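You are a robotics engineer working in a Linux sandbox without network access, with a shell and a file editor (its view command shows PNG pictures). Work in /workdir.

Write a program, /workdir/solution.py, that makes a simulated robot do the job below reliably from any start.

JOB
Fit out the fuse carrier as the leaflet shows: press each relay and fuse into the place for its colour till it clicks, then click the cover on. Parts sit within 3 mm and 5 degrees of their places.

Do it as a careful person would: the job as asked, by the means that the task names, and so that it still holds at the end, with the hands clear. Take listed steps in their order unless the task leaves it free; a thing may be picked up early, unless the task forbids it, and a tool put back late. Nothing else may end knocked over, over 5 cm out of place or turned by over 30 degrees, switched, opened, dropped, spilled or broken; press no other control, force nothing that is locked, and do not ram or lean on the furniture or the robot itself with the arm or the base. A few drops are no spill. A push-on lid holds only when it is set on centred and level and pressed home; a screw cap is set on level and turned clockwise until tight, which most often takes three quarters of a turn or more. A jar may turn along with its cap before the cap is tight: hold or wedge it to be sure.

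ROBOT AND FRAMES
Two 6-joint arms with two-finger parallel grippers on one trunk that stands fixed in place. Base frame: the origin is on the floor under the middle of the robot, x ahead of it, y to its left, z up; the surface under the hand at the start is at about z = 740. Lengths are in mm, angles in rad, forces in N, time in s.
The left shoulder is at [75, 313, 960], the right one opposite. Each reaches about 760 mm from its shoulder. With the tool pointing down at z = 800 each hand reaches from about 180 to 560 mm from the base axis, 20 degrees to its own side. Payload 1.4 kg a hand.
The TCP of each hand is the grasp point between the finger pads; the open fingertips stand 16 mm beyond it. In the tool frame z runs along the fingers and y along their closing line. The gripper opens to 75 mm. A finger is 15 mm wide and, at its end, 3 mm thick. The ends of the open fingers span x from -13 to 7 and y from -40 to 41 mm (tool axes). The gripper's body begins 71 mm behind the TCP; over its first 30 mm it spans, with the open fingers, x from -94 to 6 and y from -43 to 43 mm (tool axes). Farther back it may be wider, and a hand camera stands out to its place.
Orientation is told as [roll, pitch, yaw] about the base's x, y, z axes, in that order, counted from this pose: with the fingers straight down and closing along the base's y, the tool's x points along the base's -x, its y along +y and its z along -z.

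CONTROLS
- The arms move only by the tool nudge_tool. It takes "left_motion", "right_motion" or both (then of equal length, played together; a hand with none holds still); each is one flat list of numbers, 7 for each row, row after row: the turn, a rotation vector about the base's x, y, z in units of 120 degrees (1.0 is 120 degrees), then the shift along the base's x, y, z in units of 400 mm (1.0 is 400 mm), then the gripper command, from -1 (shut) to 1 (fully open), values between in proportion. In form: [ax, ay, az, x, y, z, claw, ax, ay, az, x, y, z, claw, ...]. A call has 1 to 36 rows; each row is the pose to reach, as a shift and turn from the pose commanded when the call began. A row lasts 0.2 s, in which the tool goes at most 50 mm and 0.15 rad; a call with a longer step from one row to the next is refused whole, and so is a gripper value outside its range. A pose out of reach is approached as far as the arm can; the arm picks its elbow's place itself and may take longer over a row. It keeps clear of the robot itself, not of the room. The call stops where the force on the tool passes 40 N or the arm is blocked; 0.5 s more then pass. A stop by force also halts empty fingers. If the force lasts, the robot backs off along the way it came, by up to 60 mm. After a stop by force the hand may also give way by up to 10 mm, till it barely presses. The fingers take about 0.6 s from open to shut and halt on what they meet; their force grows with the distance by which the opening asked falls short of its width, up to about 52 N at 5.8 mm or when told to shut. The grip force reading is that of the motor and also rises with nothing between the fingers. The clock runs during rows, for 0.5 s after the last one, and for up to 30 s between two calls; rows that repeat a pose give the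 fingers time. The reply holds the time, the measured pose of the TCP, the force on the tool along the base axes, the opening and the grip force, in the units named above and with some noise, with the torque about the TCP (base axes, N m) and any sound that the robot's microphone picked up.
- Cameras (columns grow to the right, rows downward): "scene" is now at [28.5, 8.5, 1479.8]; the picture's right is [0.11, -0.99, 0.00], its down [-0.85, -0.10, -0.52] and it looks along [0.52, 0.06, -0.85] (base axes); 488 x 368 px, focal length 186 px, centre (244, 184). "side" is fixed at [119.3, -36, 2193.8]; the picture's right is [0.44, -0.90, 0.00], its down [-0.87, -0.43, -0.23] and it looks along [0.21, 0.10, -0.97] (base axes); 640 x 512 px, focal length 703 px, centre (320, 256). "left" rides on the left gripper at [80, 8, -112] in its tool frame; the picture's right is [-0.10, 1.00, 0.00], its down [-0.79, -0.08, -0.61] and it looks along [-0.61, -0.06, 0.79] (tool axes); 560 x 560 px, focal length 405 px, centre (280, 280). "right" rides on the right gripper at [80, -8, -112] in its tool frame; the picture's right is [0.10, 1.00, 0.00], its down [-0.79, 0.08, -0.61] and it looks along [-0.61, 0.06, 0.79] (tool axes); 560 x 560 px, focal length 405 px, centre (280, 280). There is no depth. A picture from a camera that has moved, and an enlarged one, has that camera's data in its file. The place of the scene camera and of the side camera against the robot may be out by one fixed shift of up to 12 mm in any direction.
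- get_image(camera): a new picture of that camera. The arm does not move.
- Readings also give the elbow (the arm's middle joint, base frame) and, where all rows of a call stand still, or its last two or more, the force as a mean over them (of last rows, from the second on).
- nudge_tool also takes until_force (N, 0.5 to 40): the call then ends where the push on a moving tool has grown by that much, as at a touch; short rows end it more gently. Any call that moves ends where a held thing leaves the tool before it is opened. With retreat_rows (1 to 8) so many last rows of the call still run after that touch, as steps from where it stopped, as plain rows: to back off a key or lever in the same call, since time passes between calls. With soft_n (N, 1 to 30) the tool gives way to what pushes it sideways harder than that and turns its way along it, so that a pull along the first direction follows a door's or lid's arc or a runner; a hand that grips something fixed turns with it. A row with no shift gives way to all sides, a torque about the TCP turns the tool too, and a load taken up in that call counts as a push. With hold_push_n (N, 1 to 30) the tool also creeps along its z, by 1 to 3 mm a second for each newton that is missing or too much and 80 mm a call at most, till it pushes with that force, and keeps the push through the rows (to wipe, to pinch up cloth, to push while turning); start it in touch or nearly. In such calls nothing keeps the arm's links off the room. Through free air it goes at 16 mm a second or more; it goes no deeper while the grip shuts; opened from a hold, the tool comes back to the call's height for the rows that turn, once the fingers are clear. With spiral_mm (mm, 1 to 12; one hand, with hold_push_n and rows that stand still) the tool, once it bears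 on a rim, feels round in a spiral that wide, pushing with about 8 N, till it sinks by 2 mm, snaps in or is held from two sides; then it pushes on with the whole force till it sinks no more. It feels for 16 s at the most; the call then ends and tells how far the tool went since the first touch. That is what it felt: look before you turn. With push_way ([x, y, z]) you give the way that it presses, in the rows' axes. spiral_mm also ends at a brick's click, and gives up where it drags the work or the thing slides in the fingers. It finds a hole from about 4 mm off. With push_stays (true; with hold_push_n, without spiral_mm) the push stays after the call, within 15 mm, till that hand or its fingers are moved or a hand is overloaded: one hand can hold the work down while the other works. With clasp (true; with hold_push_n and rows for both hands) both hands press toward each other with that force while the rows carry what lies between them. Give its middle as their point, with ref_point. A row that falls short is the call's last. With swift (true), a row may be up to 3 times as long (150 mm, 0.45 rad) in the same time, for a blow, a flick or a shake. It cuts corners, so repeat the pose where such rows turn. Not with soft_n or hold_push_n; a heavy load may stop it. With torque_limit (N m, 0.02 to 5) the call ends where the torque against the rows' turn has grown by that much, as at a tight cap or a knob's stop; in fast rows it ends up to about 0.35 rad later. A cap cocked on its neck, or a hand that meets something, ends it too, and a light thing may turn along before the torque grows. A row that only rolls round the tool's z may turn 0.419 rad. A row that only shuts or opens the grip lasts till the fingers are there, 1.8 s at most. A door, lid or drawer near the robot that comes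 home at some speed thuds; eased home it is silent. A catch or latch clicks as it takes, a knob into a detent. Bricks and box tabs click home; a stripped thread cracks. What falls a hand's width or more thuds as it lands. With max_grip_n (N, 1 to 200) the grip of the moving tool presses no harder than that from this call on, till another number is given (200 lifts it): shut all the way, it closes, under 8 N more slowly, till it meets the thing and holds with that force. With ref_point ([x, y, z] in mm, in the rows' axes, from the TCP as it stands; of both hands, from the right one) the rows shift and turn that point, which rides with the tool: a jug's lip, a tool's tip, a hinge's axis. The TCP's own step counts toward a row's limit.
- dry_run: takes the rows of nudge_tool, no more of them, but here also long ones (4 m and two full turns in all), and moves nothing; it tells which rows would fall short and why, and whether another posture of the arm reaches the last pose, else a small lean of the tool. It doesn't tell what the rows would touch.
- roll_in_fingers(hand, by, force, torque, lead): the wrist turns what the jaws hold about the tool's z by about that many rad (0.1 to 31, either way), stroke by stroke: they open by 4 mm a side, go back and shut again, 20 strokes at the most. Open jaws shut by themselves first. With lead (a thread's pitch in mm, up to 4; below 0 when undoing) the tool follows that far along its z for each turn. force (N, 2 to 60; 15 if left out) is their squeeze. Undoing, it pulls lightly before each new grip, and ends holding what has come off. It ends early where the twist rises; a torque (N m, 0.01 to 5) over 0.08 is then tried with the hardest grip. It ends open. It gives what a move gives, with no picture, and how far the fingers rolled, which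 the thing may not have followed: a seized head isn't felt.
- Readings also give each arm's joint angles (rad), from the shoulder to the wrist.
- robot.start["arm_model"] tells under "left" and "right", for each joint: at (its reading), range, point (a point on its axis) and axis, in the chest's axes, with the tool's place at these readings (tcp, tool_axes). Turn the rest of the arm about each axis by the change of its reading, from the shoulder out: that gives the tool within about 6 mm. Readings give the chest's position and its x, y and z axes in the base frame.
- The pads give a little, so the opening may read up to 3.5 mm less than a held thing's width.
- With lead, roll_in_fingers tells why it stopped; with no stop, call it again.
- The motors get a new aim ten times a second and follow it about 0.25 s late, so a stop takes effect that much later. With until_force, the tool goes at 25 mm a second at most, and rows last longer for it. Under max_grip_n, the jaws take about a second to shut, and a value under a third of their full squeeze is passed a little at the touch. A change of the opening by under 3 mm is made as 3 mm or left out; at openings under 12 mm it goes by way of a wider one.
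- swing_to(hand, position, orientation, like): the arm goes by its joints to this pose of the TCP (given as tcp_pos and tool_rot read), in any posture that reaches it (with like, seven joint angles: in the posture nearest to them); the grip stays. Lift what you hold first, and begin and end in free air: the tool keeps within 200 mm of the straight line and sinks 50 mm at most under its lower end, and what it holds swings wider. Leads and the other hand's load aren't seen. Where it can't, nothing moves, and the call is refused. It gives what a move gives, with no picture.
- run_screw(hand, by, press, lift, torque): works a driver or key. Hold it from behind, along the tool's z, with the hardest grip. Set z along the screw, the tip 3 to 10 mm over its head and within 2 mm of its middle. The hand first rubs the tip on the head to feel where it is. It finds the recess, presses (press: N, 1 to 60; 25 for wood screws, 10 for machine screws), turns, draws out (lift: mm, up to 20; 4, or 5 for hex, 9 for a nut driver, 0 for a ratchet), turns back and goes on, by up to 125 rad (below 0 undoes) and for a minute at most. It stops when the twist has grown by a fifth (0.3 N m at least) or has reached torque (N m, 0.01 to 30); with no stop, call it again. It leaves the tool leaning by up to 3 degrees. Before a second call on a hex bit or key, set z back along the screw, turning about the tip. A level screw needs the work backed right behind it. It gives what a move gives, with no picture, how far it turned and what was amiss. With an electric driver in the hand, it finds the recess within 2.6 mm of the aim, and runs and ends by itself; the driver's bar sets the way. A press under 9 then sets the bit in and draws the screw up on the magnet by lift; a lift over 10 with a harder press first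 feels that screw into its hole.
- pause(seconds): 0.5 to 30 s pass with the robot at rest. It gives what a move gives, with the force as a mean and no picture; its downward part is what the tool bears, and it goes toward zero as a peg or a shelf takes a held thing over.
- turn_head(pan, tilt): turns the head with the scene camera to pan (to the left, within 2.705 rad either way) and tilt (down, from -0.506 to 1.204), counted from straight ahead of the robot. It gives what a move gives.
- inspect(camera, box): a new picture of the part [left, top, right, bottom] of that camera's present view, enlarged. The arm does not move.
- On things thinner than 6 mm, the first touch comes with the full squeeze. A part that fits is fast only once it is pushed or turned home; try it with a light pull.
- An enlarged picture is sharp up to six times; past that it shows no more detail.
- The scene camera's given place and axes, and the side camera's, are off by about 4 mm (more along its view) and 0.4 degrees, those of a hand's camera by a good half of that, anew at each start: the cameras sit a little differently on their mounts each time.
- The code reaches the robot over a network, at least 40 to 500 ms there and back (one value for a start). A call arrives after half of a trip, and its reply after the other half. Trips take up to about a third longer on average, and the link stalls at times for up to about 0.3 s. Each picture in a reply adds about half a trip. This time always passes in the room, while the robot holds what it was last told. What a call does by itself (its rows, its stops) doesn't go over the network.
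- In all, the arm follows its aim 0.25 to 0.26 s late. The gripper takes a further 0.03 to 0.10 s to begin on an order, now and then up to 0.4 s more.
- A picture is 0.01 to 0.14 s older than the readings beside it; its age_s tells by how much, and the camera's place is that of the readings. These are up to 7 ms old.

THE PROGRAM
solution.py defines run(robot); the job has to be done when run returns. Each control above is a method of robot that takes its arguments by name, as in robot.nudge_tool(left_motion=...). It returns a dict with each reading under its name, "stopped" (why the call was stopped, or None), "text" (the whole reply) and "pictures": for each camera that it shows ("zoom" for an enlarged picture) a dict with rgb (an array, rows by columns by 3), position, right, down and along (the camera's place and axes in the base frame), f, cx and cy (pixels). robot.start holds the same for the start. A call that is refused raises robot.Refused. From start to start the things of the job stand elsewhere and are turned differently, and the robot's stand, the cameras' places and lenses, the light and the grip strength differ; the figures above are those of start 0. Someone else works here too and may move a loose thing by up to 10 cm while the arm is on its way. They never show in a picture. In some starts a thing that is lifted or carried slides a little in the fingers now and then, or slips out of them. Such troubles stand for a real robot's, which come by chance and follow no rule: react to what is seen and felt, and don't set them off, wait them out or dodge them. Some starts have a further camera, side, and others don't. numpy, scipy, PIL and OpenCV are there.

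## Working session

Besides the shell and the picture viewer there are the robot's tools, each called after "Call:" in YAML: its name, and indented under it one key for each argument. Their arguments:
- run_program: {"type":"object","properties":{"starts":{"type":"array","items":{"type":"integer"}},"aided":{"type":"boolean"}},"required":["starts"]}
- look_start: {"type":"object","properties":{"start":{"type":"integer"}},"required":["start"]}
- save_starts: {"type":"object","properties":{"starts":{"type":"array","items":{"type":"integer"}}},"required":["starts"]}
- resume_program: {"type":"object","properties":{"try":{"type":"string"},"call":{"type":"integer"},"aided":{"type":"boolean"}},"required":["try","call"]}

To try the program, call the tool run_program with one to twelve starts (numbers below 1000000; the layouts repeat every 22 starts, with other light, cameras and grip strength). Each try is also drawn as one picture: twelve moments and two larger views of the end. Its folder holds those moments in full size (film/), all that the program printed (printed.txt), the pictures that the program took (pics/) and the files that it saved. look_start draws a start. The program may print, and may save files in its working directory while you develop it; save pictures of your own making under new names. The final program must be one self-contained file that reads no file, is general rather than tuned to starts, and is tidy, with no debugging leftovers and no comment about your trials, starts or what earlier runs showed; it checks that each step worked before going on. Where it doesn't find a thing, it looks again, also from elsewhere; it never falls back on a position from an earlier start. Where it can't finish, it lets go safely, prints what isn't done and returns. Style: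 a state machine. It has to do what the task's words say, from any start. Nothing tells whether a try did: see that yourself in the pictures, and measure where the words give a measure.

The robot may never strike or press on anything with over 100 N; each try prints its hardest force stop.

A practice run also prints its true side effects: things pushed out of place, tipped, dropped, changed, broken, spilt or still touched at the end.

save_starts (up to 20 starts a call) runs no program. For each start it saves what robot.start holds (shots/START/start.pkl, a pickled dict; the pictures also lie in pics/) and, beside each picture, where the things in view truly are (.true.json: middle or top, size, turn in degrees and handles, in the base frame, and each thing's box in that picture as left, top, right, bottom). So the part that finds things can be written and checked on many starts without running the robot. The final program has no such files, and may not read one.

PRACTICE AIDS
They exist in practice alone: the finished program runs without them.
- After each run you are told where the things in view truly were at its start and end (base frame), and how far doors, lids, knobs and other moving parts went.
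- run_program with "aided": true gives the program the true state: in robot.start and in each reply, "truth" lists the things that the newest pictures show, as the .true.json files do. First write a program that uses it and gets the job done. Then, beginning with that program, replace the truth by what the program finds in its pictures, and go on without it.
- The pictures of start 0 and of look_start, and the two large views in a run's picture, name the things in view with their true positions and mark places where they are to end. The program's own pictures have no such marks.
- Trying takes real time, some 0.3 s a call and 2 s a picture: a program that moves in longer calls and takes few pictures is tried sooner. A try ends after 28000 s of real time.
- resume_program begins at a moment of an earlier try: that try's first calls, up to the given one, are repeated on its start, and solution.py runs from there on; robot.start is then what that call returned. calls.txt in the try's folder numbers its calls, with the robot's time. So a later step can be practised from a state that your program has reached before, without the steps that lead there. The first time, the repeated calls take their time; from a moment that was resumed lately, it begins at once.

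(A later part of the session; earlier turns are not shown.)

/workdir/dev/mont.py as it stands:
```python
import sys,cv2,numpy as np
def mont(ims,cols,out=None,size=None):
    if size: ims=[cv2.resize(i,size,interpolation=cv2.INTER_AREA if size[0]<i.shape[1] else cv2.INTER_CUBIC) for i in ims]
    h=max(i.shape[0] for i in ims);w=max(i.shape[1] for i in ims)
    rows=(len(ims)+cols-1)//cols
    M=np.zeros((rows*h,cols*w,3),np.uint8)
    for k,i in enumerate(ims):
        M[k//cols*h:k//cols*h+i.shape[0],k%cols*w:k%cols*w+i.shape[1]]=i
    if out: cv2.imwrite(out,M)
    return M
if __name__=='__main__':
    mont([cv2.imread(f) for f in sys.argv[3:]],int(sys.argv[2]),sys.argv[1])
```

```bash
cd /workdir && cat src/k_planner.py
```

```text
# ----------------------------------------------------------------- planning

HALF_TURNS = np.array([np.eye(4), turn(2, np.pi)])   # every part fits either way round
STANDOFF = 32.0   # how far short of its goal a hand stops to look
SIDE_GRIP = (58 * DEG, 215 * DEG)   # grips that leave a part's top free for the other hand


class Grips:
    """Ways to hold a thing, each as the tool's pose in the thing's frame."""

    def __init__(self, shape, tools):
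        self.shape, self.tools = shape, tools
        self.axis = np.abs(tools[:, :3, 1]).argmax(1)   # along which the fingers close
        self.width = (shape.high - shape.low)[self.axis]
        self.angle = np.arctan2(tools[:, 2, 0], -tools[:, 2, 2])   # 0 straight from the top
        self.from_top = (self.angle > -57 * DEG) & (self.angle < 42 * DEG)
        self.from_side = (self.angle - SIDE_GRIP[0]) % (2 * np.pi) < SIDE_GRIP[1] - SIDE_GRIP[0]
        pad = corners(np.arange(-9, 7.1, 1.0), 0, np.arange(1.5, 15.6, 1.0))
        pad = pad[FINGER[0].distance(pad + EY) < 0.01]
        self.bite = (shape.body.distance(place(tools, pad)) < 0).mean(1)   # the pad's share that bears

    @staticmethod
    def of(arm):
        """The one grip that a hand has on its part."""
        return Grips(arm.part.shape, inverse(arm.hold)[None])

    @staticmethod
    def usual(shape):
        angles = np.arange(-66, 31, 6) if shape is COVER else np.arange(-180, 180, 7.5)
        depths = {FUSE: (3.2, 1.8, 0), RELAY: (1, -3), COVER: (6, 2)}[shape]
        quarter, angle, depth = grid(np.arange(4) * np.pi / 2, angles * DEG, depths)
        spot = shape.middle - vectors(z=2.5 * np.sin(angle) ** 2)
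        if shape is COVER:   # a hand that has to lean far takes the handle by its near end
            spot = shape.middle - vectors(x=16 * np.cos(quarter) ** 2 * (angle < -57 * DEG))
        return Grips(shape, turn(2, quarter) @ shift(spot) @ turn(1, angle) @ POINTING_DOWN
                     @ shift(vectors(z=depth) - FINGERTIP))


GRIPS = {shape: Grips.usual(shape) for shape in (FUSE, RELAY, COVER)}
LOAD_SKIN = {shape: np.vstack([skin(piece, 30 if shape is COVER else 12) for piece in shape.pieces]) for shape in GRIPS}


def load_skin(arm):
    return place(arm.hold, LOAD_SKIN[arm.part.shape]) if arm.part else None


def backed(tool, distance=STANDOFF):
    return tool @ shift(-distance * EZ)


def raised(tool, height):
    return shift(vectors(z=height)) @ tool


def short_of(tool, shape, distance=STANDOFF):
    """Where a hand stops on its way to a grip: back along its fingers, and as far above the cover's long handle."""
    return raised(backed(tool, distance), distance * (1 + tool[..., 2, 2]) * (shape is COVER))


def cheapest(costs, surcharge, most=400, batch=16):
    """The index with the least cost once a slow surcharge is added, and that cost; None if there is none."""
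    order = np.argsort(costs)[:min(most, np.isfinite(costs).sum())]
    best = None, np.inf
    for first in range(0, len(order), batch):
        chosen = order[first:first + batch]
        if costs[chosen[0]] > best[1] - 0.02:
            break
        totals = costs[chosen] + surcharge(chosen)
        if totals.min() < best[1]:
            best = chosen[totals.argmin()], totals.min()
    return best


def crowding(room, ample=5.0):
    """A cost for little room; infinite for none."""
    return np.where(room > 0, np.maximum(1 - room / ample, 0) ** 2, np.inf)


def nearby(solids, points):
    return [solid for solid in solids if solid.distance(points).min() < 120]


def screening(arm, tools, points, screens):
    """A cost, from 0 to 1, for points that the hand's camera doesn't see at each pose of the tool."""
    return hidden_by(screens, points, place(tools, arm.mount[None, :3, 3])).mean(1) ** 2


@dataclass
class Reach:
    """A planned pose of one hand on a thing."""
    arm: Arm
    grip: np.ndarray   # the tool's pose in the thing's frame
    opening: float
    frame: np.ndarray = None   # where the thing is to be, if not where it is now
    force: float = 0.0         # with which shut fingertips bear down to slide it


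class Planner:
    """Finds grips, postures and paths that are in reach and clear of everything."""

    def __init__(self, rig, scene):
        self.rig, self.scene = rig, scene
        self.random = np.random.default_rng(0)
        self.drags = []   # where each drag so far began, and its way

    def room(self, arm, joints, width, obstacles, load=None, caution=1.0):
        """The room to spare between an arm and the obstacles, for each posture."""
        frames = arm.frames_at(joints)
        hand = arm.hand.skin(width)
        margins = caution * (np.minimum(0.07 * (FINGERTIP[2] - hand[:, 2]), 10) + 0.5)
        rooms = [clearance(obstacles, place(frames[-1], hand)) - margins]
        rooms += [clearance(obstacles, place(frame, points)) - 8 for frame, points in zip(frames[2:], LINK_SKINS)]
        if load is not None:
            rooms.append(clearance(obstacles, place(frames[-1], load)) - 1)
        return np.concatenate(rooms, -1).min(-1)

    def path(self, arm, goal):
        """A joint path through free air."""
        obstacles = self.scene.obstacles() + self.rig.other(arm).solids(loaded=True)

        def lifted(joints, height):
            tool = arm.tool_at(joints)
            inward = unit((arm.base - tool[:3, 3]) * (1, 1, 0))
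            joints = arm.joints_for(shift((EZ + 0.2 * inward) * height) @ tool)
            return np.clip(joints, JOINT_LOW + 0.05, JOINT_HIGH - 0.05)

        def shortfall(stops):
            parts = [np.linspace(a, b, int(np.abs(b - a).max() / 0.05) + 2) for a, b in zip(stops, stops[1:])]
            joints = np.vstack(parts)
            room = self.room(arm, joints, arm.width, obstacles, load_skin(arm))
            way = np.r_[0, np.cumsum(length(np.diff(forward(arm.stand, joints)[:, :3, 3], axis=0)))]
            return (np.minimum(np.minimum(room[0] + 0.2 * way, room[-1] + 0.2 * (way[-1] - way)) - 4, 18) - room).max()

        ends = np.array([arm.joints, goal])
        routes = [[]] + [[lifted(end, height) for end, height in zip(ends, heights) if height]
                         for heights in ((0, 60), (60, 0), (60, 60), (130, 130))]
        routes += [[lifted(ends[0], 60 * (k % 2)), ends.mean(0) + self.random.normal((0, -0.4, 0.2, 0, 0, 0), 0.3),
                    lifted(goal, 60 * (k // 2 % 2))] for k in range(24)]
        best = np.inf, None
        for route in routes:
            route = [np.clip(stop, JOINT_LOW + 0.02, JOINT_HIGH - 0.02) for stop in route] + [goal]
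            best = min(best, (shortfall([arm.joints] + route), route), key=lambda pair: pair[0])
            if best[0] <= 0:
                break
        trace("  path", arm.name, len(best[1]), best[0])
        if best[0] > 10:
            raise Setback("no clear path")
        return best[1]

    def vantage(self, arm, point, distances, liking):
        """A posture in which the hand's camera sees a point past the fingers; `liking` rates joints and sight lines."""
        count = 1500
        yaw, pitch, roll = self.random.uniform((-2.0, -0.8, -0.7), (2.0, 0.6, 0.7), (count, 3)).T
        turned = turn(2, heading(point - arm.base) + yaw) @ turn(1, pitch) @ turn(0, roll) @ POINTING_DOWN
        sights = place(turned, unit(np.array([-0.33, 0, 0.95])))
        eyes = point - sights * self.random.uniform(*distances, (count, 1))
        joints = arm.joints_for(shift(eyes - place(turned, arm.mount[:3, 3])) @ turned)
        obstacles = self.scene.obstacles() + self.rig.other(arm).solids()
        index, _ = cheapest(0.3 * arm.awkwardness(joints) - liking(joints, sights),
                            lambda some: crowding(self.room(arm, joints[some], arm.width, obstacles) - 24))
        return None if index is None else joints[index]

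    def lookout(self, arm, tool, thing):
        """The posture in which a hand stops to look at a thing: short of it, and high enough to see past the others."""
        tools = raised(short_of(tool, thing.shape), np.array([0, 25, 50, 80]))
        joints = arm.joints_for(tools)
        costs = screening(arm, tools, thing.solids()[0].corners, self.scene.solids(thing)) + (0, 0.2, 0.25, 0.3)
        return joints[np.argmin(costs + (joint_room(joints) < -0.02))]

    def seatings(self, arm, grips, socket):
        """For each grip, the cost of pressing the part home with it, and the seat's pose that goes with that."""
        seats = socket.seat @ HALF_TURNS
        costs = np.full((2, len(grips.tools)), np.inf)
        obstacles = self.scene.obstacles(socket) if socket.shape is not COVER else NEAR_TRUNK + [
            solid for leaflet in self.scene.all_of(LEAFLET) for solid in leaflet.solids()]
        for seat, cost in zip(seats, costs):
            tools = self.scene.carrier @ seat @ grips.tools
            joints = arm.joints_for(tools)
            rough = (2 * arm.awkwardness(joints) + arm.awkwardness(arm.joints_for(raised(tools, 50))) + 1 - grips.bite
                     + grips.angle ** 2 + 0.3 * (grips.width > 50))
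            for width in set(grips.width):
                some = np.isfinite(rough) & grips.from_top & (grips.width == width) & (joints[:, 2] > ELBOW_BEND + 0.4)
                cost[some] = rough[some] + crowding(self.room(arm, joints[some], width + 8, obstacles))
        return costs.min(0), seats[costs.argmin(0)]

    def steps_to_go(self, socket):
        """For each arm and usual grip, about how many more holds it takes to seat the part."""
        grips = GRIPS[socket.shape]
        seatings = {arm: self.seatings(arm, grips, socket)[0] for arm in self.rig.arms}
        crosswise = {arm: np.array([costs[grips.axis != axis].min() for axis in (0, 1)])[grips.axis]
                     for arm, costs in seatings.items()}
        steps = {}
        for arm in self.rig.arms:
            taken = crosswise[self.rig.other(arm)]
            options = [0.3 * seatings[arm], np.where(np.isfinite(np.minimum(taken, crosswise[arm])), 3.0, 5.0)]
            if socket.shape is not COVER:
                options.append(np.where(grips.from_side, np.minimum(1 + 0.2 * taken, 3), np.inf)
                               + np.maximum(80 * DEG - abs(grips.angle), 0))
            if socket.shape is RELAY:
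                options.append(np.where(grips.from_top, 2.5, np.inf))
            tried = sum((grips.axis == held.axis) * np.exp(8 * np.cos(grips.angle - held.angle) - 8)
                        for holder, held in socket.dead_ends[1:] if holder is arm)
            steps[arm] = np.min(options, 0) + tried
        return steps

    def pick(self, thing, steps, frame=None, most=400):
        """The best way to pick a thing up where it lies, or at a given pose, and its cost."""
        grips, frame = GRIPS[thing.shape], thing.frame if frame is None else frame
        obstacles = self.scene.obstacles(thing)
        ground = [obstacles.pop()] + thing.shape.solids(frame)[1:] * (thing.shape is COVER)
        tools, body = frame @ grips.tools, place(frame, thing.shape.body.corners)
        standoffs = short_of(tools, thing.shape)
        screens = nearby(obstacles, body)
        best = None, np.inf
        for arm, gap in itertools.product(self.rig.arms, (6.0, 3.0)):
            joints, before = arm.joints_for(tools), arm.joints_for(standoffs)

            def surcharge(some):
                out = 3 * screening(arm, standoffs[some], body, screens)
                for width in set(grips.width[some]):
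                    same = grips.width[some] == width
                    at, off, opening = joints[some[same]], before[some[same]], width + 2 * gap
                    out[same] += (1.5 * crowding(self.room(arm, np.array([at, off]), opening, obstacles).min(0))
                                  + crowding(self.room(arm, at, opening, ground) + 0.5, 0.5))
                return out

            costs = (steps[arm] + 0.6 * (arm.awkwardness(joints) + arm.awkwardness(before)) + 0.4 * (gap < 5)
                     + 0.2 / np.maximum(grips.bite, 1e-3) + 2 * (1 + tools[:, 2, 2]))
            costs[(grips.bite < 0.15) | (tools[:, 2, 2] > -0.38)] = np.inf
            index, cost = cheapest(np.where(costs < best[1], costs, np.inf), surcharge, most)
            if cost < best[1]:
                best = Reach(arm, grips.tools[index], grips.width[index] + 2 * gap), cost
        return best

    def put_down(self, arm, steps):
        """A free spot on the table for the held thing, from where it can be picked up best."""
        thing, grips = arm.part, GRIPS[arm.part.shape]
        shape, scene = thing.shape, self.scene
        spots = corners(np.arange(230, 700, 22), np.arange(-560, 561, 22), scene.table)
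        ring = place(turn(2, np.arange(8) * np.pi / 4), 60 * EX)
        free = clearance(scene.solids(), spots + 3 * EZ, 80)
        keep = (free > min(shape.radius + 8, 65)) & scene.bare(spots) & (
            scene.bare(spots[:, None] + ring) | (clearance(scene.solids(), spots[:, None] + ring, 80) < 70)).all(1)
        if not keep.any():
            raise Setback("no free spot on the table")
        rests = np.array([rest @ half for rest in RESTS.get(shape, [np.eye(4)]) for half in HALF_TURNS])
        rests = rests[(rests @ inverse(arm.hold))[:, 2, 2] < (0 if shape is COVER else -0.45)]
        count = 9000
        spot, rest = self.random.choice(np.flatnonzero(keep), count), self.random.choice(rests, count)
        frames = shape.resting(shift(spots[spot]) @ turn(2, self.random.uniform(0, 2 * np.pi, count)) @ rest
                               @ shift(-shape.middle), scene.table)
        tools = frames @ inverse(arm.hold)
        joints = arm.joints_for(tools)
        costs = (arm.awkwardness(joints) + arm.awkwardness(arm.joints_for(raised(tools, STANDOFF))) - free[spot] / 100
                 + length(spots[spot] - (350, 0, scene.table)) / 800
                 + 1.2 * (shape is FUSE) * (abs(rest[:, 2, 0]) < 0.9))
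        onward = np.full(count, 9.0)
        for picker in self.rig.arms:
            square = (np.abs(np.sin(2 * grips.angle)) < 0.01) | (grips.angle < 0) & grips.from_top
            order = np.argsort(np.where(square, steps[picker] - 0.01 * grips.bite, np.inf))[:square.sum()]
            _, firsts = np.unique(grips.tools[order, :3, :3].round(2) + 0.0, axis=0, return_index=True)
            for index in order[firsts]:
                tools = frames @ grips.tools[index]
                steep = tools[:, 2, 2] < np.where(rest[:, 2, 2] > 0.9, -0.55, -0.75)
                some = np.isfinite(costs) & steep & (onward > steps[picker][index])
                effort = steps[picker][index] + picker.awkwardness(picker.joints_for(tools[some]))
                onward[some] = np.minimum(onward[some], effort)
        solids = scene.solids()

        def surcharge(some):
            return (crowding(self.room(arm, joints[some], arm.width + 14, solids + NEAR_TRUNK), 15)
                    + crowding(self.room(arm, joints[some], arm.width, scene.obstacles()[-1:]) + 3, 1)
                    + crowding(clearance(solids, place(frames[some], LOAD_SKIN[shape])).min(1) - 8, 25))

        options = []
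        while len(options) < 8 and (choice := cheapest(costs + onward, surcharge, 3000, 64))[0] is not None:
            index, cost = choice
            excess = min(self.pick(thing, steps, frames[index], 100)[1], 9) - onward[index]
            trace("  put down", cost, onward[index], excess)
            options.append((cost + excess, index))
            if excess < 1.3:
                break
            costs[length(spots[spot] - spots[spot[index]]) < 50] = np.inf
        if not options:
            raise Setback("no free spot in reach")
        return frames[min(options)[1]]

    def handover(self, giver, wanted):
        """Where the other hand can take the held part with one of the usual grips, rated by `wanted`."""
        taker, shape = self.rig.other(giver), giver.part.shape
        usual, held = GRIPS[shape].tools, Grips.of(giver)
        eased = shift(2 * EZ - 3 * unit(usual[:, :3, 0] * (1, 1, 0))) @ usual   # farther from the giving fingers
        grips, wanted = Grips(shape, np.vstack([usual, eased])), np.r_[wanted, wanted + 0.15]
        giving = [solid for width in held.width[0] + np.array([0, 10])
                  for solid in giver.hand.solids(width, held.tools[0])]
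        wanted = np.where(grips.axis != held.axis[0], wanted, np.inf)
        for index in np.flatnonzero(np.isfinite(wanted)):
            tool, opening = grips.tools[index], grips.width[index] + 12
            leaving = place(np.array([backed(held.tools[0], d) for d in (0, 20, 45)]), giver.hand.skin(held.width[0]))
            gap = min(clearance(giving, place(np.array([tool, backed(tool)]), taker.hand.skin(opening))).min(),
                      clearance(taker.hand.solids(opening, tool), leaving).min())
            wanted[index] += 2 * crowding(gap, 6)
        count = 30000
        spots = self.random.uniform((260, -260, 60), (520, 260, 200), (count, 3)) + EZ * self.scene.table
        yaw, pitch, roll = self.random.uniform((-1.4, -1.5, -np.pi), (1.4, 0.3, np.pi), (count, 3)).T
        tools = (shift(spots) @ turn(2, heading(spots - giver.base) + yaw) @ turn(1, pitch) @ turn(2, roll)
                 @ POINTING_DOWN)
        gives, frames = giver.joints_for(tools), tools @ giver.hold
        base = (giver.awkwardness(gives) + giver.awkwardness(giver.joints_for(backed(tools, 45)))
                + (spots[:, 2] - self.scene.table) / 200
                + 1 - clearance(self.scene.tops(), spots * (1, 1, 0) + EZ * (self.scene.table + 2), 70) / 70)
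        gives, frames, base = (a[np.isfinite(base)] for a in (gives, frames, base))
        obstacles = self.scene.obstacles()
        best = None, np.inf
        for index in np.argsort(wanted)[:min(9, np.isfinite(wanted).sum())]:
            tools, opening = frames @ grips.tools[index], grips.width[index] + 12
            takes = taker.joints_for(np.array([tools, backed(tools)]))

            def surcharge(some):
                apart = [min(self.room(taker, takes[:, k], opening, giver.solids(gives[k])[-len(LINKS):]).min(),
                             self.room(giver, gives[k], giver.width, taker.solids(takes[0, k])[-len(LINKS):]))
                         for k in some]
                return crowding(np.min([self.room(taker, takes[:, some], opening, obstacles).min(0), apart,
                                        self.room(giver, gives[some], giver.width, obstacles)], 0) - 10, 15)

            costs = wanted[index] + base + taker.awkwardness(takes).sum(0)
            choice, cost = cheapest(np.where(costs < best[1], costs, np.inf), surcharge, 200)
            if cost < best[1]:
                best = Reach(taker, grips.tools[index], opening, frames[choice]), cost
        trace("  handover", best[1], np.sort(wanted)[:3])
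        return best[0]

    def touch(self, thing, frames, obstacles, points, force=0.0, suits=None):
        """How shut fingertips can be at one of these points and go along with a thing through these poses.

        `suits` tells which turns of the tool will do. Unless they bear down, the fingers begin clear of the thing.
        """
        spot, yaw, lean, roll = grid(range(len(points)), np.arange(-40, 41, 10) * DEG, np.arange(0, 73, 4) * DEG,
                                     np.arange(-105, 106, 15) * DEG)
        body = thing.solids()[0].corners
        screens = nearby(obstacles[:-1], body)
        best = None, np.inf
        for arm in self.rig.arms:
            turned = turn(2, heading(thing.middle - arm.base) + yaw) @ turn(1, -lean) @ turn(2, roll) @ POINTING_DOWN
            ends = place(turned, corners((-3, 6), (-2.5, 2.5), FINGERTIP[2]))
            bearing = np.exp(ends[..., 2:].min(1, keepdims=True) - ends[..., 2:])
            tools = shift(points[spot] - (ends * bearing).sum(1) / bearing.sum(1)) @ turned
            joints = arm.joints_for(np.array(frames)[:, None] @ inverse(thing.frame) @ tools)
            costs = arm.awkwardness(joints).mean(0) + lean ** 2 + 0.1 * abs(roll) + 0.05 * spot

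            def surcharge(some):
                room = 3 * clearance([] if force else thing.solids(), place(tools[some], arm.hand.skin(0))).min(1) - 4
                for postures in joints[:, some]:
                    clear = room > 0
                    room[clear] = np.minimum(room[clear],
                                             self.room(arm, postures[clear], 0, obstacles, caution=0.4) + 1)
                return crowding(room, 8) + 2 * screening(arm, backed(tools[some]), body, screens)

            costs = np.where((costs < best[1]) & (suits is None or suits(turned[:, :3, :3])), costs, np.inf)
            index, cost = cheapest(costs, surcharge, 800, 32)
            if cost < best[1]:
                best = Reach(arm, inverse(thing.frame) @ tools[index], 0.0, frames[-1], force), cost
        return best[0]

    def stroke(self, thing, way, far, obstacles, attempt):
        """How shut fingertips can slide a thing: by friction on its top, hooked over its far edge, or from behind."""
        frames = shift(np.outer(np.linspace(0, far + 12, far // 12 + 2), way)) @ thing.frame   # the arm trails its aim
        solids, force = thing.solids(), 3 + 3 * WEIGHTS[thing.shape]
        line = thing.middle - np.outer(np.arange(200), way)
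        edge = np.flatnonzero(solids[0].distance(line) < 0).max()
        hook = vectors(*line[edge + 7, :2], solids[0].corners[:, 2].max() - 1)
        line[:, 2] = min(solid.corners[:, 2].min() for solid in solids) + (4 if thing.shape is FUSE else 9)
        behind = line[np.flatnonzero(clearance(solids, line) < 6).max(initial=0)::7][:3]

        def pads_down(turned):   # only the pads' ends have the friction to drag with
            return (abs(unit(thing.frame[:3, :3] @ np.round(thing.frame[2, :3])) @ turned)[:, :2] < 0.52).all(1)

        def leaning_over(turned):
            return (turned[:, 2, 2] > -0.85) & (unit(turned[:, :2, 2]) @ way[:2] < -0.8)

        def facing(turned):   # the fingers' back edge is slanted and would push the thing aside
            return (way @ turned)[:, 0] > -0.4

        methods = [(thing.top_spots(), force, pads_down), (hook[None], 2.0, leaning_over), (behind, 0.0, facing)]
        reaches = (self.touch(thing, frames, obstacles, *method) for method in methods[::-1 if attempt % 2 else 1])
        return next(filter(None, reaches), None)

    def way_out(self, thing, spots):
        """How far a thing would have to slide from each of these spots, round the others, to lie free and near."""
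        cell, corner = 10.0, WORK_AREA.min(0)
        xs, ys = (np.arange(0, span, cell) for span in np.ptp(WORK_AREA[:, :2], axis=0))
        cells = corner + vectors(*np.meshgrid(xs, ys, indexing="ij"), 3)
        gaps = clearance(self.scene.solids(thing), cells, 110) - min(0.6 * thing.shape.radius, 65)
        away = np.min([length((cells - arm.base)[..., :2]) for arm in self.rig.arms], 0)
        toll = cell * (20 * np.exp(-np.maximum(gaps, 0) / 6) + np.exp((away - 680) / 30))
        to_go = np.where((gaps > 35) & (away < 540), 0, 1e4)
        for _ in range(60):
            to_go = np.minimum(to_go, grey_erosion(to_go, structure=-cell * np.hypot(*np.mgrid[-1:2, -1:2])) + toll)
        return map_coordinates(to_go, (spots - corner)[:, :2].T / cell, order=1, mode="nearest")

    def drag(self, thing, steps):
        """How to slide a thing with the fingertips to where it can be picked up, or at least nearer to there."""
        solids, obstacles = self.scene.solids(thing), self.scene.obstacles(thing)
        points = place(thing.frame, LOAD_SKIN[thing.shape])
        tight = min(clearance(solids, points).min() - 1.5, 2)
        angle, far = grid(np.arange(24) * np.pi / 12, (20, 40, 80, 130))
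        ways = vectors(np.cos(angle), np.sin(angle))
        moves = ways * far[:, None]
        gaps = clearance(solids, points + (np.linspace(0, 1, 12)[:, None, None] * moves)[..., None, :]).min(-1)
        to_go = self.way_out(thing, thing.middle + np.vstack([moves, np.zeros(3)]))
        costs = to_go[:-1] / 100 + abs(far - 40) / 200 - gaps[-1] / 40 + 3 * (gaps.min(0) < tight)
        futile = [way for spot, way in self.drags if length(spot - thing.middle) < 10]
        costs += sum(np.exp(8 * (ways @ way - 1)) for way in futile[1:])
        fallback = None
        for rank, index in enumerate(k for k in np.argsort(costs) if to_go[k] < to_go[-1] + 5):
            if fallback and rank >= 14:
                break
            reach = self.stroke(thing, ways[index], far[index], obstacles, len(futile))
            if reach and self.pick(thing, steps, shift(moves[index]) @ thing.frame, 60)[0]:
                return reach
            fallback = fallback or reach
        return fallback
```

```bash
cd /workdir && cat dev/lg; ls; ls -d */043* 2>/dev/null; cat dev/s; cat dev/rep.py; cat dev/res.py
```

```text
#!/bin/bash
# lg RUN [from-call] [to-call]
awk -v a=${2:-0} -v b=${3:-999999} '{c=substr($1,2)+0} c>=a && c<=b' /workdir/runs/$1/log.txt | grep -v -E "  found|  no |  path|  carrier|  examined|stops so far" | cut -c1-220
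build.py
dev
log.txt
moves.pkl
pics
runs
shots
solution.py
src
start0
states
v
views
runs/043_start110
runs/043_start208
runs/043_start235
runs/043_start242
runs/043_start248
runs/043_start287
#!/bin/bash
/workdir/dev/sm "$@" | sed -E 's/ [A-Z][0-9]@[0-9]+:(aD)*ag(Pag)?H?s\.{1,2}pc//g; s/stopped in row [0-9]+ \((left|right) hand\): //g; s/<stopped in row>//g'
import glob
def rep(a,b,n=1):
    hits=[(f,open(f).read()) for f in glob.glob('/workdir/src/*.py')]; hits=[(f,s) for f,s in hits if a in s]
    c=sum(s.count(a) for f,s in hits)
    assert c==n or (n==0 and c>0),(c,a)
    for f,s in hits: open(f,'w').write(s.replace(a,b))
def redef(name,new):
    """replace a whole def/class (by its header text) with new text"""
    hits=[]
    for f in glob.glob('/workdir/src/*.py'):
        L=open(f).read().split('\n')
        hits+=[(f,L,i) for i,l in enumerate(L) if l.lstrip().startswith(name)]
    assert len(hits)==1,(name,len(hits))
    f,L,i=hits[0]; ind=len(L[i])-len(L[i].lstrip()); j=i+1
    while j<len(L) and (not L[j].strip() or len(L[j])-len(L[j].lstrip())>ind): j+=1
    while not L[j-1].strip(): j-=1
    if not new.strip():
        while not L[i-1].strip(): i-=1
    open(f,'w').write('\n'.join(L[:i]+(new.strip('\n').split('\n') if new.strip() else [])+L[j:]))
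def run(robot):
    job = resumed(robot, '/workdir/runs/033_start23/states/0993_APPROACH.pkl')
    globals()['MOST_STATES'] = 9
    finish_job(job)
```

```bash
cd /workdir && cat src/e_shapes.py | sed -n 1,200p
```

```text
# ------------------------------------------------------ shapes and their edges
# A part's frame lies in the middle of its underside and is upright when the part is seated.

def bevelled(half_x, half_y, low, high, bevel):
    half = np.array([half_x, half_y, (high - low) / 2])
    return Solid.around(np.vstack([CUBE * (half - bevel * (1 - axis)) for axis in np.eye(3)]) + EZ * (low + high) / 2)


def blade(x, y, half_width, reach):
    outline = [corners((-0.5, 0.5), (-half_width, half_width), (0, 1.7 - reach)),
               corners((-0.3, 0.3), (1.3 - half_width, half_width - 1.3), -reach)]
    return Solid.around(np.vstack(outline) + (x, y, 0))


class Shape:
    """A rigid thing made of convex pieces, with points along their edges. The first piece is its body."""

    def __init__(self, name, pieces, spacing=2.0, clear=()):
        self.name, self.pieces, self.body = name, pieces + list(clear), pieces[0]
        self.opaque, self.spacing = pieces, spacing
        self.corners = np.vstack([piece.corners for piece in self.pieces])
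        self.low, self.high = self.body.corners.min(0), self.body.corners.max(0)
        self.middle = (self.low + self.high) / 2
        self.radius = length(self.corners - self.middle).max()
        rows = []
        for index, piece in enumerate(self.pieces):
            hull = ConvexHull(piece.corners)
            for face, neighbours in enumerate(hull.neighbors):
                for corner, other in enumerate(neighbours):
                    sides = hull.equations[[face, other], :3]
                    start, end = piece.corners[np.delete(hull.simplices[face], corner)]
                    count = int(length(end - start) / spacing) if length(end - start) > 3 else 0
                    if face < other and sides[0] @ sides[1] < 0.95:
                        rows += [np.r_[start + (end - start) * (i + 0.5) / count, unit(end - start), sides.ravel(),
                                       index] for i in range(count)]
        rows = np.array(rows)
        self.points, self.directions = rows[:, :3], rows[:, 3:6]
        self.sides, self.owners = rows[:, 6:12].reshape(-1, 2, 3), rows[:, 12]

    def solids(self, frame):
        return [piece.at(frame) for piece in self.pieces]

    def edges_seen(self, view, frame):
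        """What each edge point is worth: most on the outline, less on a crease, nothing where hidden."""
        eye = place(inverse(frame), view.eye)
        sight = unit(eye - self.points)
        facing = (np.einsum("nk,nsk->ns", sight, self.sides) > 0).sum(1)
        worth = np.array([0, 1, 0.3])[facing] * np.sqrt(1.0001 - (sight * self.directions).sum(1) ** 2)
        for index, piece in enumerate(self.opaque[:2]):
            others = np.flatnonzero((worth > 0) & (self.owners != index))
            worth[others[piece.hides(self.points[others], eye, -0.05)]] = 0
        return worth

    def resting(self, frame, level):
        """The same pose, raised or lowered till the thing bears on a level."""
        return shift(vectors(z=level - place(frame, self.corners)[..., 2].min(-1))) @ frame


FUSE = Shape("fuse", [bevelled(4.5, 14.5, 0, 22, 1.2)] + [blade(0, y, 4.05, 12) for y in (-8.5, 8.5)])
RELAY = Shape("relay", [bevelled(15, 12, 2.5, 27.9, 1.5), Solid.block(15, 11.9, 0, 2.5)]
              + [blade(x, y, 3.3, 11.1) for x, y in ((-9.5, 0), (9.5, 0), (0, -6.5), (0, 6.5))])
COVER = Shape("cover", [bevelled(30, 7, 44.5, 66.7, 1.8)], 4.0, clear=[Solid.block(128.3, 61.3, 0, 44.5)])
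RACKS = [Shape("fuse rack", [Solid.block(75, 56, 0, 20)], 6.0), Shape("relay rack", [Solid.block(110, 24, 0, 20)], 6.0)]
PAGE = shift(2 * EZ) @ turn(0, 60 * DEG)   # the leaflet's face, from the middle of its lower edge
LEAFLET = Shape("leaflet", [Solid.around(corners((-210, 210), (0, 300), (-1, 0))).at(PAGE)], 12.0)
LEAFLET_STAND = Solid.around(np.vstack([LEAFLET.corners, corners((-210, 210), (0, 195), 0)]))
PLAN = Shape("plan", [Solid.block(68.5, 30.8, -0.1, 0)], 4.0)   # the leaflet's picture from above
PLAN_ON_LEAFLET, PLAN_SCALE = PAGE @ shift((125.3, 63.6, 0)), 0.443
# The ways in which each thing can lie on a level, the most usual first.
RESTS = {FUSE: [turn(1, np.pi / 2), turn(0, np.pi / 2), turn(0, np.pi), np.eye(4)],
         RELAY: [turn(0, np.pi / 2), turn(1, np.pi / 2), turn(0, np.pi), np.eye(4)]}
```

```bash
cd /workdir && dev/lg 043_start110 1040 1200 | head -120
```

```text
c1042 v226 1319s   hold right 13.60 0.74 0.92 0.41 [-0.21 0.12 -0.12 -0.08 -0.03 0.18]
c1044 v228 1321s   head sees cover 0.61 0.70 [-0.66 -5.98 1.69 -0.33 -1.01 -0.38] [ 6.12 -1.98 20.25 -0.01 -0.02 3.13]
c1045 v228 1323s   settle [-0.91 -1.95 -0.23]
c1046 v228 1324s   settle [-0.21 -1.15 -3.29]
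c1047 v228 1325s   settle [-0.02 -1.13 -0.06]
c1048 v228 1326s   landed -3.74 [ 0.64 -0.33 11.74] [ 0.1 0. -0.2]
c1050 v229 1328s   hold right 13.60 0.68 0.90 0.43 [ 0.33 -0.02 0.19 -0.08 -0. 0.02]
c1052 v231 1331s   head sees cover 0.71 0.70 [ 1.07 -0.25 -1.31 0.58 -0.17 0.07] [ 1.88 -1.17 6.21 -0.01 -0.01 -3.14]
c1053 v231 1332s   settle [-0.15 -2.45 -2.11]
c1054 v231 1333s   settle [ 2.35 -0.31 6.54]
c1055 v231 1334s   settle [-0.18 -0.99 -1.5 ]
c1056 v231 1336s   landed -0.62 [0.93 0.56 8.62] [ 0. -1.3 -2.7]
c1057 v231 1338s   borne -0.05 [1.43 2.85 8.05] [-2.7 -2.1 -0.3]
c1059 v232 1340s   hold right 13.60 0.71 0.97 0.42 [-0.06 0.5 -0.04 -0.16 0.01 0.38]
c1061 v234 1342s   head sees cover 0.63 0.69 [ 1.25 -1.98 -2.64 0.87 0.21 0.33] [ 3.13 -1.41 5.75 -0.02 -0.03 -3.14]
c1062 v234 1344s   settle [ 2. -0.09 4.23]
c1063 v234 1345s   settle [ 0.37 0.22 -6.94]
c1064 v234 1346s   settle [-0.36 -1.32 3.84]
c1065 v234 1348s   landed 0.61 [1.58 1.7 7.39] [-2.3 -0.2 -1.1]
c1066 v234 1351s   borne 2.02 [1.64 2.76 5.98] [-2.6 -2.7 -1.1]
c1068 v235 1353s   hold right 13.60 0.63 0.96 0.41 [-3.02 0.37 -0.01 0.24 0.02 -0.05]
c1070 v237 1355s   head sees cover 0.64 0.67 [ 3.41 -1.73 -3.1 -0.93 -0.34 0.23] [-0.01 0.66 9.39 0.03 -0.01 -3.14]
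c1071 v237 1357s   settle [-0.89 -0.17 -3.38]
c1072 v237 1358s   settle [-0.5 0.06 -0.02]
c1073 v237 1360s   landed 0.61 [-0.49 0.19 7.39] [ 0.7 2.1 -2.4]
c1074 v237 1362s   borne 3.40 [0.72 3. 4.6 ] [ 2.1 2.8 -0.9]
c1074 v237 1362s STATE PRESS cover t=1633
c1075 v237 1367s   push 22.00 0 [-0.64 2.36 1.77 0.86 -0.18 0.51] [-3.5 -1.4 -0.7]
c1076 v237 1372s   push 32.00 0 [-0.07 2.28 2.02 0.97 -0.16 0.45] [0. 1.4 0.1]
c1077 v237 1378s   push 42.00 0 [0.45 2.03 1.29 0.42 0.07 0.52] [-2.4 0.6 0.8]
c1078 v238 1379s   hold right 13.60 0.49 0.91 0.41 [-3.01 0.39 -0.01 0.1 0.02 0.39]
c1080 v240 1381s   head sees cover 0.73 0.65 [-0.12 -3.33 -0.7 0.79 -0.8 -0.48] [ 0.19 0.08 -4.55 0.03 -0.02 3.14]
c1080 v240 1381s SETBACK the part has caught beside its place
c1080 v240 1381s STATE RECOVER cover t=1650
c1081 v240 1384s STATE DECIDE cover t=1654
c1082 v241 1385s   hold right 13.60 0.48 0.80 0.38 [-8.75 0.25 8.47 0.12 -9.68 -0.04]
c1082 v241 1385s   held [1] [-44.04] [1.] [11.03 -0.76 48.74] inf
c1082 v241 1385s STATE PUT_DOWN cover t=1654
c1082 v241 1386s   put down -0.57 0.08 0.22
c1086 v241 1394s   laid [ 4.97 12.52 9.64 3.09 -0.89 0.42] [318. 12. 740.39]
c1088 v241 1396s STATE CHECK cover t=1666
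c1091 v242 1399s   sits cover False 0.31 0.67 1.00 [-0. -0. -2.57 -0.15 0.03 -0.03]
c1091 v242 1399s STATE CHOOSE cover t=1673
c1104 v244 1404s gone cover dark [318. 12. 795.99] 0.28 0.48 1.00
c1104 v244 1426s STATE SEARCH cover t=1673
c1177 v263 1520s SETBACK no dark cover is to be seen
c1177 v263 1520s STATE RECOVER cover t=1850
c1177 v263 1520s STATE CHECK cover t=1850
c1180 v264 1524s   sits cover False 0.32 0.67 1.00 [ 0. -0. -2.57 -0.24 0. -0.08]
c1180 v264 1524s STATE CHOOSE cover t=1856
c1193 v266 1548s STATE SEARCH cover t=1856
```

```bash
cd /workdir && cat dev/tr.py; cat dev/off.py; python dev/tr.py 043_start110 318 12 60 | tail -20
```

```text
"""tr.py RUN x y [r]: history of the truth near a spot"""
import sys,glob,pickle,numpy as np
run=sys.argv[1]; p=np.array([float(sys.argv[2]),float(sys.argv[3])]); r=float(sys.argv[4]) if len(sys.argv)>4 else 12; last=None
for f in sorted(glob.glob(f'/workdir/runs/{run}/views/*.pkl')):
    d=pickle.load(open(f,'rb')); T=[(t['name'][-5:],t['centre'],t['yaw'],t.get('tilt')) for t in d['truth'] or [] if np.hypot(*(np.array(t['centre'][:2])-p))<r and t['name'] in ('blade fuse','relay','fuse cover')]
    if T and T!=last: print(f"c{d['call']} v{int(f[-8:-4])}",*[f"{n} {' '.join(str(int(x)) for x in c)} y{y:.0f} t{t}" for n,c,y,t in T]); last=T
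import sys,pickle,glob,time; sys.path.insert(0,'/workdir/dev')
import full
from full import *
from mont import mont
np.set_printoptions(precision=2,suppress=True,linewidth=200)
def verbose(on=True): full.trace=(lambda *a: print(*a) if a[0]!='view' else None) if on else (lambda *a:None)
def lv(run,n):
    d=pickle.load(open(f'/workdir/runs/{run}/views/{n:04d}.pkl','rb'))
    v=View(d['camera'],cv2.imdecode(d['rgb'],1)[...,::-1].copy(),d['focal'],d['centre'],d['frame'],None if d['free'] is None else cv2.imdecode(d['free'],0))
    for k in d:
        if k not in ('rgb','free'): setattr(v,k,d[k])
    v.rgb=v.rgb.astype(np.float32)*d.get('gain',1)
    return v
def nv(run): return len(glob.glob(f'/workdir/runs/{run}/views/*.pkl'))
def bgr(v,g=.7): return (255*np.clip(v.rgb[...,::-1]/255.,0,1)**g).astype(np.uint8)
def dots(im,uv,c=(0,0,255),r=1):
    for u in np.reshape(uv,(-1,2)):
        if abs(u).max()<5000: cv2.circle(im,tuple(int(round(x*16)) for x in u),int(r*16),c,-1,cv2.LINE_AA,4)
    return im
def label(im,t): cv2.putText(im,str(t),(4,18),0,.6,(255,0,255),2); return im
D6=np.array([1,1,1,DEG,DEG,DEG])
def wire(v,shape,frame,radius=None,size=240,text=''):
    radius=radius or shape.radius*1.4; c=place(frame,shape.middle); k=size/2/(radius*v.scale(c)); o=v.pixels(c)*k-size/2
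    im=cv2.warpAffine(bgr(v),np.column_stack([np.eye(2)*k,-o]),(size,size),flags=cv2.INTER_CUBIC)
    return label(dots(im,v.pixels(place(frame,shape.points[shape.edges_seen(v,frame)>0]))*k-o,(255,0,255),.6),text)
exec(open('/workdir/dev/snap.py').read())
def lj(run,call):
    f=sorted(glob.glob(f'/workdir/runs/{run}/states/{call:04d}_*.pkl' if isinstance(call,int) else f'/workdir/runs/{run}/states/{call}.pkl'))[0]
    return load_job(f,None,vars(full))
def moves(run):
    f=open(f'/workdir/runs/{run}/moves.pkl','rb'); out=[]
    while True:
        try: out.append(pickle.load(f))
        except EOFError: return out
c9 v1  fuse 332 5 744 y164 t90
c608 v130  fuse 332 6 779 y56 t90
c676 v143  fuse 345 14 744 y41 t90
c682 v144  fuse 344 11 778 y31 t90
c864 v181  fuse 337 -9 744 y126 t90
c871 v182  fuse 336 -10 777 y51 t90
c938 v195  fuse 338 -10 744 y127 t90
c943 v196  fuse 337 -11 778 y-9 t90
c1091 v242 cover 326 11 773 y106 t0
c1570 v359 cover 325 13 805 y106 t1
```

```bash
cd /workdir && cat src/f_sight.py
```

```text
# ------------------------------------------------------- recognising things
# Pictures are balanced so that the table has TABLE_COLOUR.

TABLE_COLOUR = np.array([180.0, 169.0, 144.0])
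HUES = {"red": (2, 11, 0.3), "orange": (21, 8, 0.3), "yellow": (49, 9, 0.4), "green": (131, 35, 0.25),
        "blue": (222, 35, 0.33), "wood": (33, 5.5, 0.32)}   # hue and its tolerance in degrees, least saturation
BRIGHT_COLOURS = ("red", "orange", "yellow", "green", "blue")


def balanced(rgb, balance):
    """A picture with its colour cast taken out. Where red is burnt out, it is made up from green and blue."""
    red, green, blue = cv2.split(np.float32(rgb * balance))
    burnt = np.clip((blur(rgb[..., 0], 0.7) - 244) / 8, 0, 1)
    likely = np.maximum(1.38 * green - 0.38 * blue, 245 - 0.65 * blue)   # for the table or yellow, and for orange
    return np.dstack([red + burnt * np.maximum(likely - red, 0), green, blue])


def likeness(rgb, colour):
    """How much each pixel looks like a colour, from 0 to 1."""
    def above(value, limit, softness):
        return np.clip(0.5 + (value - limit) / softness, 0, 1)

    hue, saturation, value = cv2.split(cv2.cvtColor(np.float32(rgb / TABLE_COLOUR[0]), cv2.COLOR_RGB2HSV))
    warmth = (rgb[..., 0] - rgb[..., 2]) / (rgb.max(-1) + 1)
    if colour == "black":
        glossy = 0.75 * above(0.07, warmth, 0.06) * above(0.9, value, 0.1)
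        return np.maximum(above(0.47, value, 0.15), glossy) * above(0.38, saturation, 0.1)
    if colour == "dark":
        return above(0.55, value, 0.15) * above(0.38, saturation, 0.1)
    if colour == "paper":
        return above(0.14, warmth, 0.05) * above(value, 0.55, 0.1) * above(0.2, saturation, 0.1)
    if colour == "table":
        return above(warmth, 0.14, 0.05) * above(0.32, saturation, 0.06) * above(value, 0.45, 0.1)
    middle, tolerance, least = HUES[colour]
    return (above(tolerance, abs((hue - middle + 180) % 360 - 180), 3) * above(saturation, least, 0.1)
            * above(value, 0.16, 0.08))


def blobs(view, mask, least, most, point):
    """The middles of a mask's patches whose areas, in mm2 near a point's level, lie in a range."""
    _, _, boxes, middles = cv2.connectedComponentsWithStats(mask.astype(np.uint8))
    areas = [area / view.scale(view.on_level(middle, point[2])) ** 2 if area > 5 else 0
             for area, middle in zip(boxes[1:, 4], middles[1:])]
    return [middles[1 + i] for i in np.argsort(areas)[::-1] if least < areas[i] < most]


@dataclass
class Fit:
    """A pose found in a picture."""
    frame: np.ndarray
    score: float     # for ranking rival poses in the same picture
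    support: float   # the share of the edges that were found
    fill: float      # the share of the body that has its colour
    shown: float     # the share of the edges that aren't hidden


def best_of(fits):
    return max(fits, key=lambda fit: fit.score)


class Patch:
    """The part of a picture round one thing, made ready for matching a shape."""

    def __init__(self, view, point, radius, colour, blockers, pixels=170):
        self.source = view, point, radius, colour
        self.view = view = view.around(point, radius, pixels / radius)
        self.scale = view.scale(point)
        self.grain = 1 / min(self.scale, self.source[0].scale(point))   # the finest detail, in mm
        self.blockers = [solid for solid in blockers if view.outline([solid]).any()]
        known = view.outline(self.blockers) > 0
        self.own = likeness(blur(view.rgb, 0.7), colour)
        foreign = 1 - likeness(blur(view.rgb, 0.7), "table")
        self.layers = np.log(view.rgb + 25) / 0.08
        self.judged = (view.free > 0) & ~known
        if colour in HUES:
            self.judged |= (view.free > 0) & (self.own > 0.5)
            self.layers = np.dstack([self.layers, 3 * self.own])
            foreign = np.clip(foreign - self.own, 0, 1)
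        self.votes = np.dstack([2 * self.own - 1, foreign - 0.5]) * self.judged[..., None]

    def match(self, shape, frame, reach):
        """Look for each of a shape's edges up to `reach` mm to either side of where it should be."""
        view, worth = self.view, shape.edges_seen(self.view, frame)
        seen = np.flatnonzero(worth)
        points = place(frame, shape.points[seen])
        seen = seen[view.shows(view.pixels(points)) & ~hidden_by(self.blockers, points, view.eye, 0)]
        pixels, normals = across(view, place(frame, shape.points[seen]), shape.directions[seen] @ frame[:3, :3].T)
        span = max(reach, 1.5 * self.grain) * self.scale
        count = int(np.clip(span / 0.5, 3, 16))
        offsets = np.arange(-count - 1, count + 2) * span / count
        spots = pixels[:, None] + offsets[:, None] * normals[:, None]
        stride = normals[:, None] * max(span / count, 0.9 * self.grain * self.scale)
        contrast = length(sample(self.layers, spots + stride) - sample(self.layers, spots - stride))
        before, here, after = contrast[:, :-2], contrast[:, 1:-1], contrast[:, 2:]
        strength = here ** 2 / (here ** 2 + 1) * ((here >= before) & (here > after))
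        peak = (strength * here ** 0.2 * np.exp(-0.7 * (offsets[1:-1] / span) ** 2)).argmax(1)
        before, here, after, strength = (a[np.arange(len(peak)), peak] for a in (before, here, after, strength))
        between = np.clip((after - before) / np.maximum(4 * here - 2 * before - 2 * after, 1e-6), -0.5, 0.5)
        found = pixels + normals * (offsets[peak + 1] + between * span / count)[:, None]
        return Matches(view, shape.points[seen], found, normals, worth[seen] * strength, worth[seen])

    def regions(self, shape, frame):
        """Masks of a shape's body and of the rest of it."""
        body = self.view.outline([shape.body.at(frame)])
        return np.dstack([body, self.view.outline(shape.solids(frame)[1:]) & ~body])

    def judge(self, shape, frame, slack=0.3):
        slack = max(slack, 0.6 * self.grain, 0.006 * shape.radius)
        matches = self.match(shape, frame, 2.5 * slack)
        found = (matches.weights * np.exp(-0.5 * (matches.misses(frame) / slack) ** 2)).sum()
        worth, regions = matches.worth.sum(), self.regions(shape, frame)
        score = (found - 0.4 * worth) + (regions * self.votes).sum() / (2 * shape.spacing * self.scale) ** 2
        body, doubt = (regions[..., 0] > 0) & self.judged, 0.03 * regions[..., 0].sum() + 1
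        return Fit(frame, score, found / (worth + 1), (self.own[body].sum() + 0.45 * doubt) / (body.sum() + doubt),
                   worth / shape.edges_seen(self.view, frame).sum())

    def refine(self, shape, frame, spread, reach, expected=None):
        """Draw a pose onto the edges, looking less and less far for them."""
        expected = frame if expected is None else expected
        for step in np.geomspace(reach, max(0.45, 1.5 * self.grain), 6):
            frame = fit_pose(frame, [self.match(shape, frame, step)], 0.35 * step, expected, spread)
        return self.judge(shape, frame)

    def choose(self, shape, expected, rivals, spread, reach, most):
        """The best fit from an expected pose and from the most promising of its rivals."""
        rivals = sorted(rivals, key=lambda frame: -self.judge(shape, frame, reach / 2).score)[:most]
        return best_of(self.refine(shape, frame, spread, reach) for frame in [expected] + rivals)

    def slide(self, shape, frames, level):
        """Slide each pose over the picture, on its level or at its distance; gives the best places, best first."""
        view = self.view
        slopes = [cv2.Sobel(self.layers, -1, dx, 1 - dx) / 4 for dx in (1, 0)]
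        edges = ((slopes[0] + 1j * slopes[1]) ** 2).sum(-1)
        edges *= view.free / (abs(edges) + 6)
        image = np.dstack([self.votes / (2 * shape.spacing * self.scale) ** 2,
                           edges.real, edges.imag]).astype(np.float32)
        found = []
        for frame in frames:
            worth = shape.edges_seen(view, frame)
            seen = worth > 0
            pixels, normals = across(view, place(frame, shape.points[seen]), shape.directions[seen] @ frame[:3, :3].T)
            columns, rows = np.clip(np.round(pixels).astype(int), 0, view.size - 1).T
            drawn = np.zeros_like(edges)
            np.add.at(drawn, (rows, columns), worth[seen] * (normals @ (1, 1j)) ** 2)
            template = np.dstack([self.regions(shape, frame), drawn.real, drawn.imag]).astype(np.float32)
            scores = cv2.matchTemplate(image, template[rows.min():rows.max() + 1, columns.min():columns.max() + 1],
                                       cv2.TM_CCORR)
            _, top, _, corner = cv2.minMaxLoc(scores)
            middle = place(frame, shape.middle)
            pixel = view.pixels(middle) + corner - (columns.min(), rows.min())
            moved_to = (view.on_level(pixel, middle[2]) if level
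                        else view.eye + view.rays(pixel) * length(middle - view.eye))
            found.append((top - 0.35 * worth.sum(), shift(moved_to - middle) @ frame))
        return [frame for _, frame in sorted(found, key=lambda pair: -pair[0])]

    def search(self, shape, frames, spread, level=True):
        """The best fit that can be reached from any of these poses."""
        coarse = Patch(*self.source, self.blockers, pixels=40)
        return best_of(self.refine(shape, frame, spread, 2.5 * coarse.grain)
                       for frame in coarse.slide(shape, frames, level)[:8])


def lying_poses(shape, view, pixel, level, leaning=False):
    """All the ways in which a thing may lie on a level with its body at a pixel."""
    rests = list(RESTS.get(shape, [np.eye(4)]))
    if leaning:
        rests += [rests[0] @ turn(2, angle * DEG) for angle in (-45, -18, 18, 45)]
        rests += [turn(axis, angle * DEG) for axis in (0, 1) for angle in (22, 47, 71, 109, 133, 158)]
    frames = []
    for rest in rests:
        yaws = np.arange(0, 180 if abs(rest[2, 2]) > 0.99 else 360, 12 if shape in RESTS else 5) * DEG
        if shape is LEAFLET:
            yaws = heading(view.rays(pixel)) + np.arange(-135, -44, 5) * DEG
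        for frame in shape.resting(turn(2, yaws) @ rest, level):
            middle = place(frame, shape.middle)
            frames.append(shift(view.on_level(pixel, middle[2]) - middle) @ frame)
    return frames


def read_plan(view, leaflet):
    """The colours that the leaflet's picture from above gives to K1..K4 and F1..F8."""
    expected = leaflet @ PLAN_ON_LEAFLET
    patch = Patch(view, expected[:3, 3], 100, "dark", [])
    fit = best_of(patch.refine(PLAN, expected @ shift(start), spread_of((10, 10, 8), 0.02, expected), 5)
                  for start in corners((-7, 0, 7), (-7, 0, 7), 0))
    maps = np.dstack([likeness(blur(patch.view.rgb, 0.7), colour) for colour in BRIGHT_COLOURS])
    colours = []
    for spot in np.vstack([RELAY_PLACES, FUSE_PLACES]):
        area = (spot + corners(np.arange(-8, 9), np.arange(-9, 10, 3), 0)) * PLAN_SCALE
        shares = sample(maps, patch.view.pixels(place(fit.frame, area))).mean(0)
        colours.append(BRIGHT_COLOURS[shares.argmax()] if shares.max() > 0.12 else "black")
    trace("leaflet", fit.support, fit.fill, colours)
    return colours if fit.support > 0.5 and "black" not in colours[len(RELAY_PLACES):] else None
```

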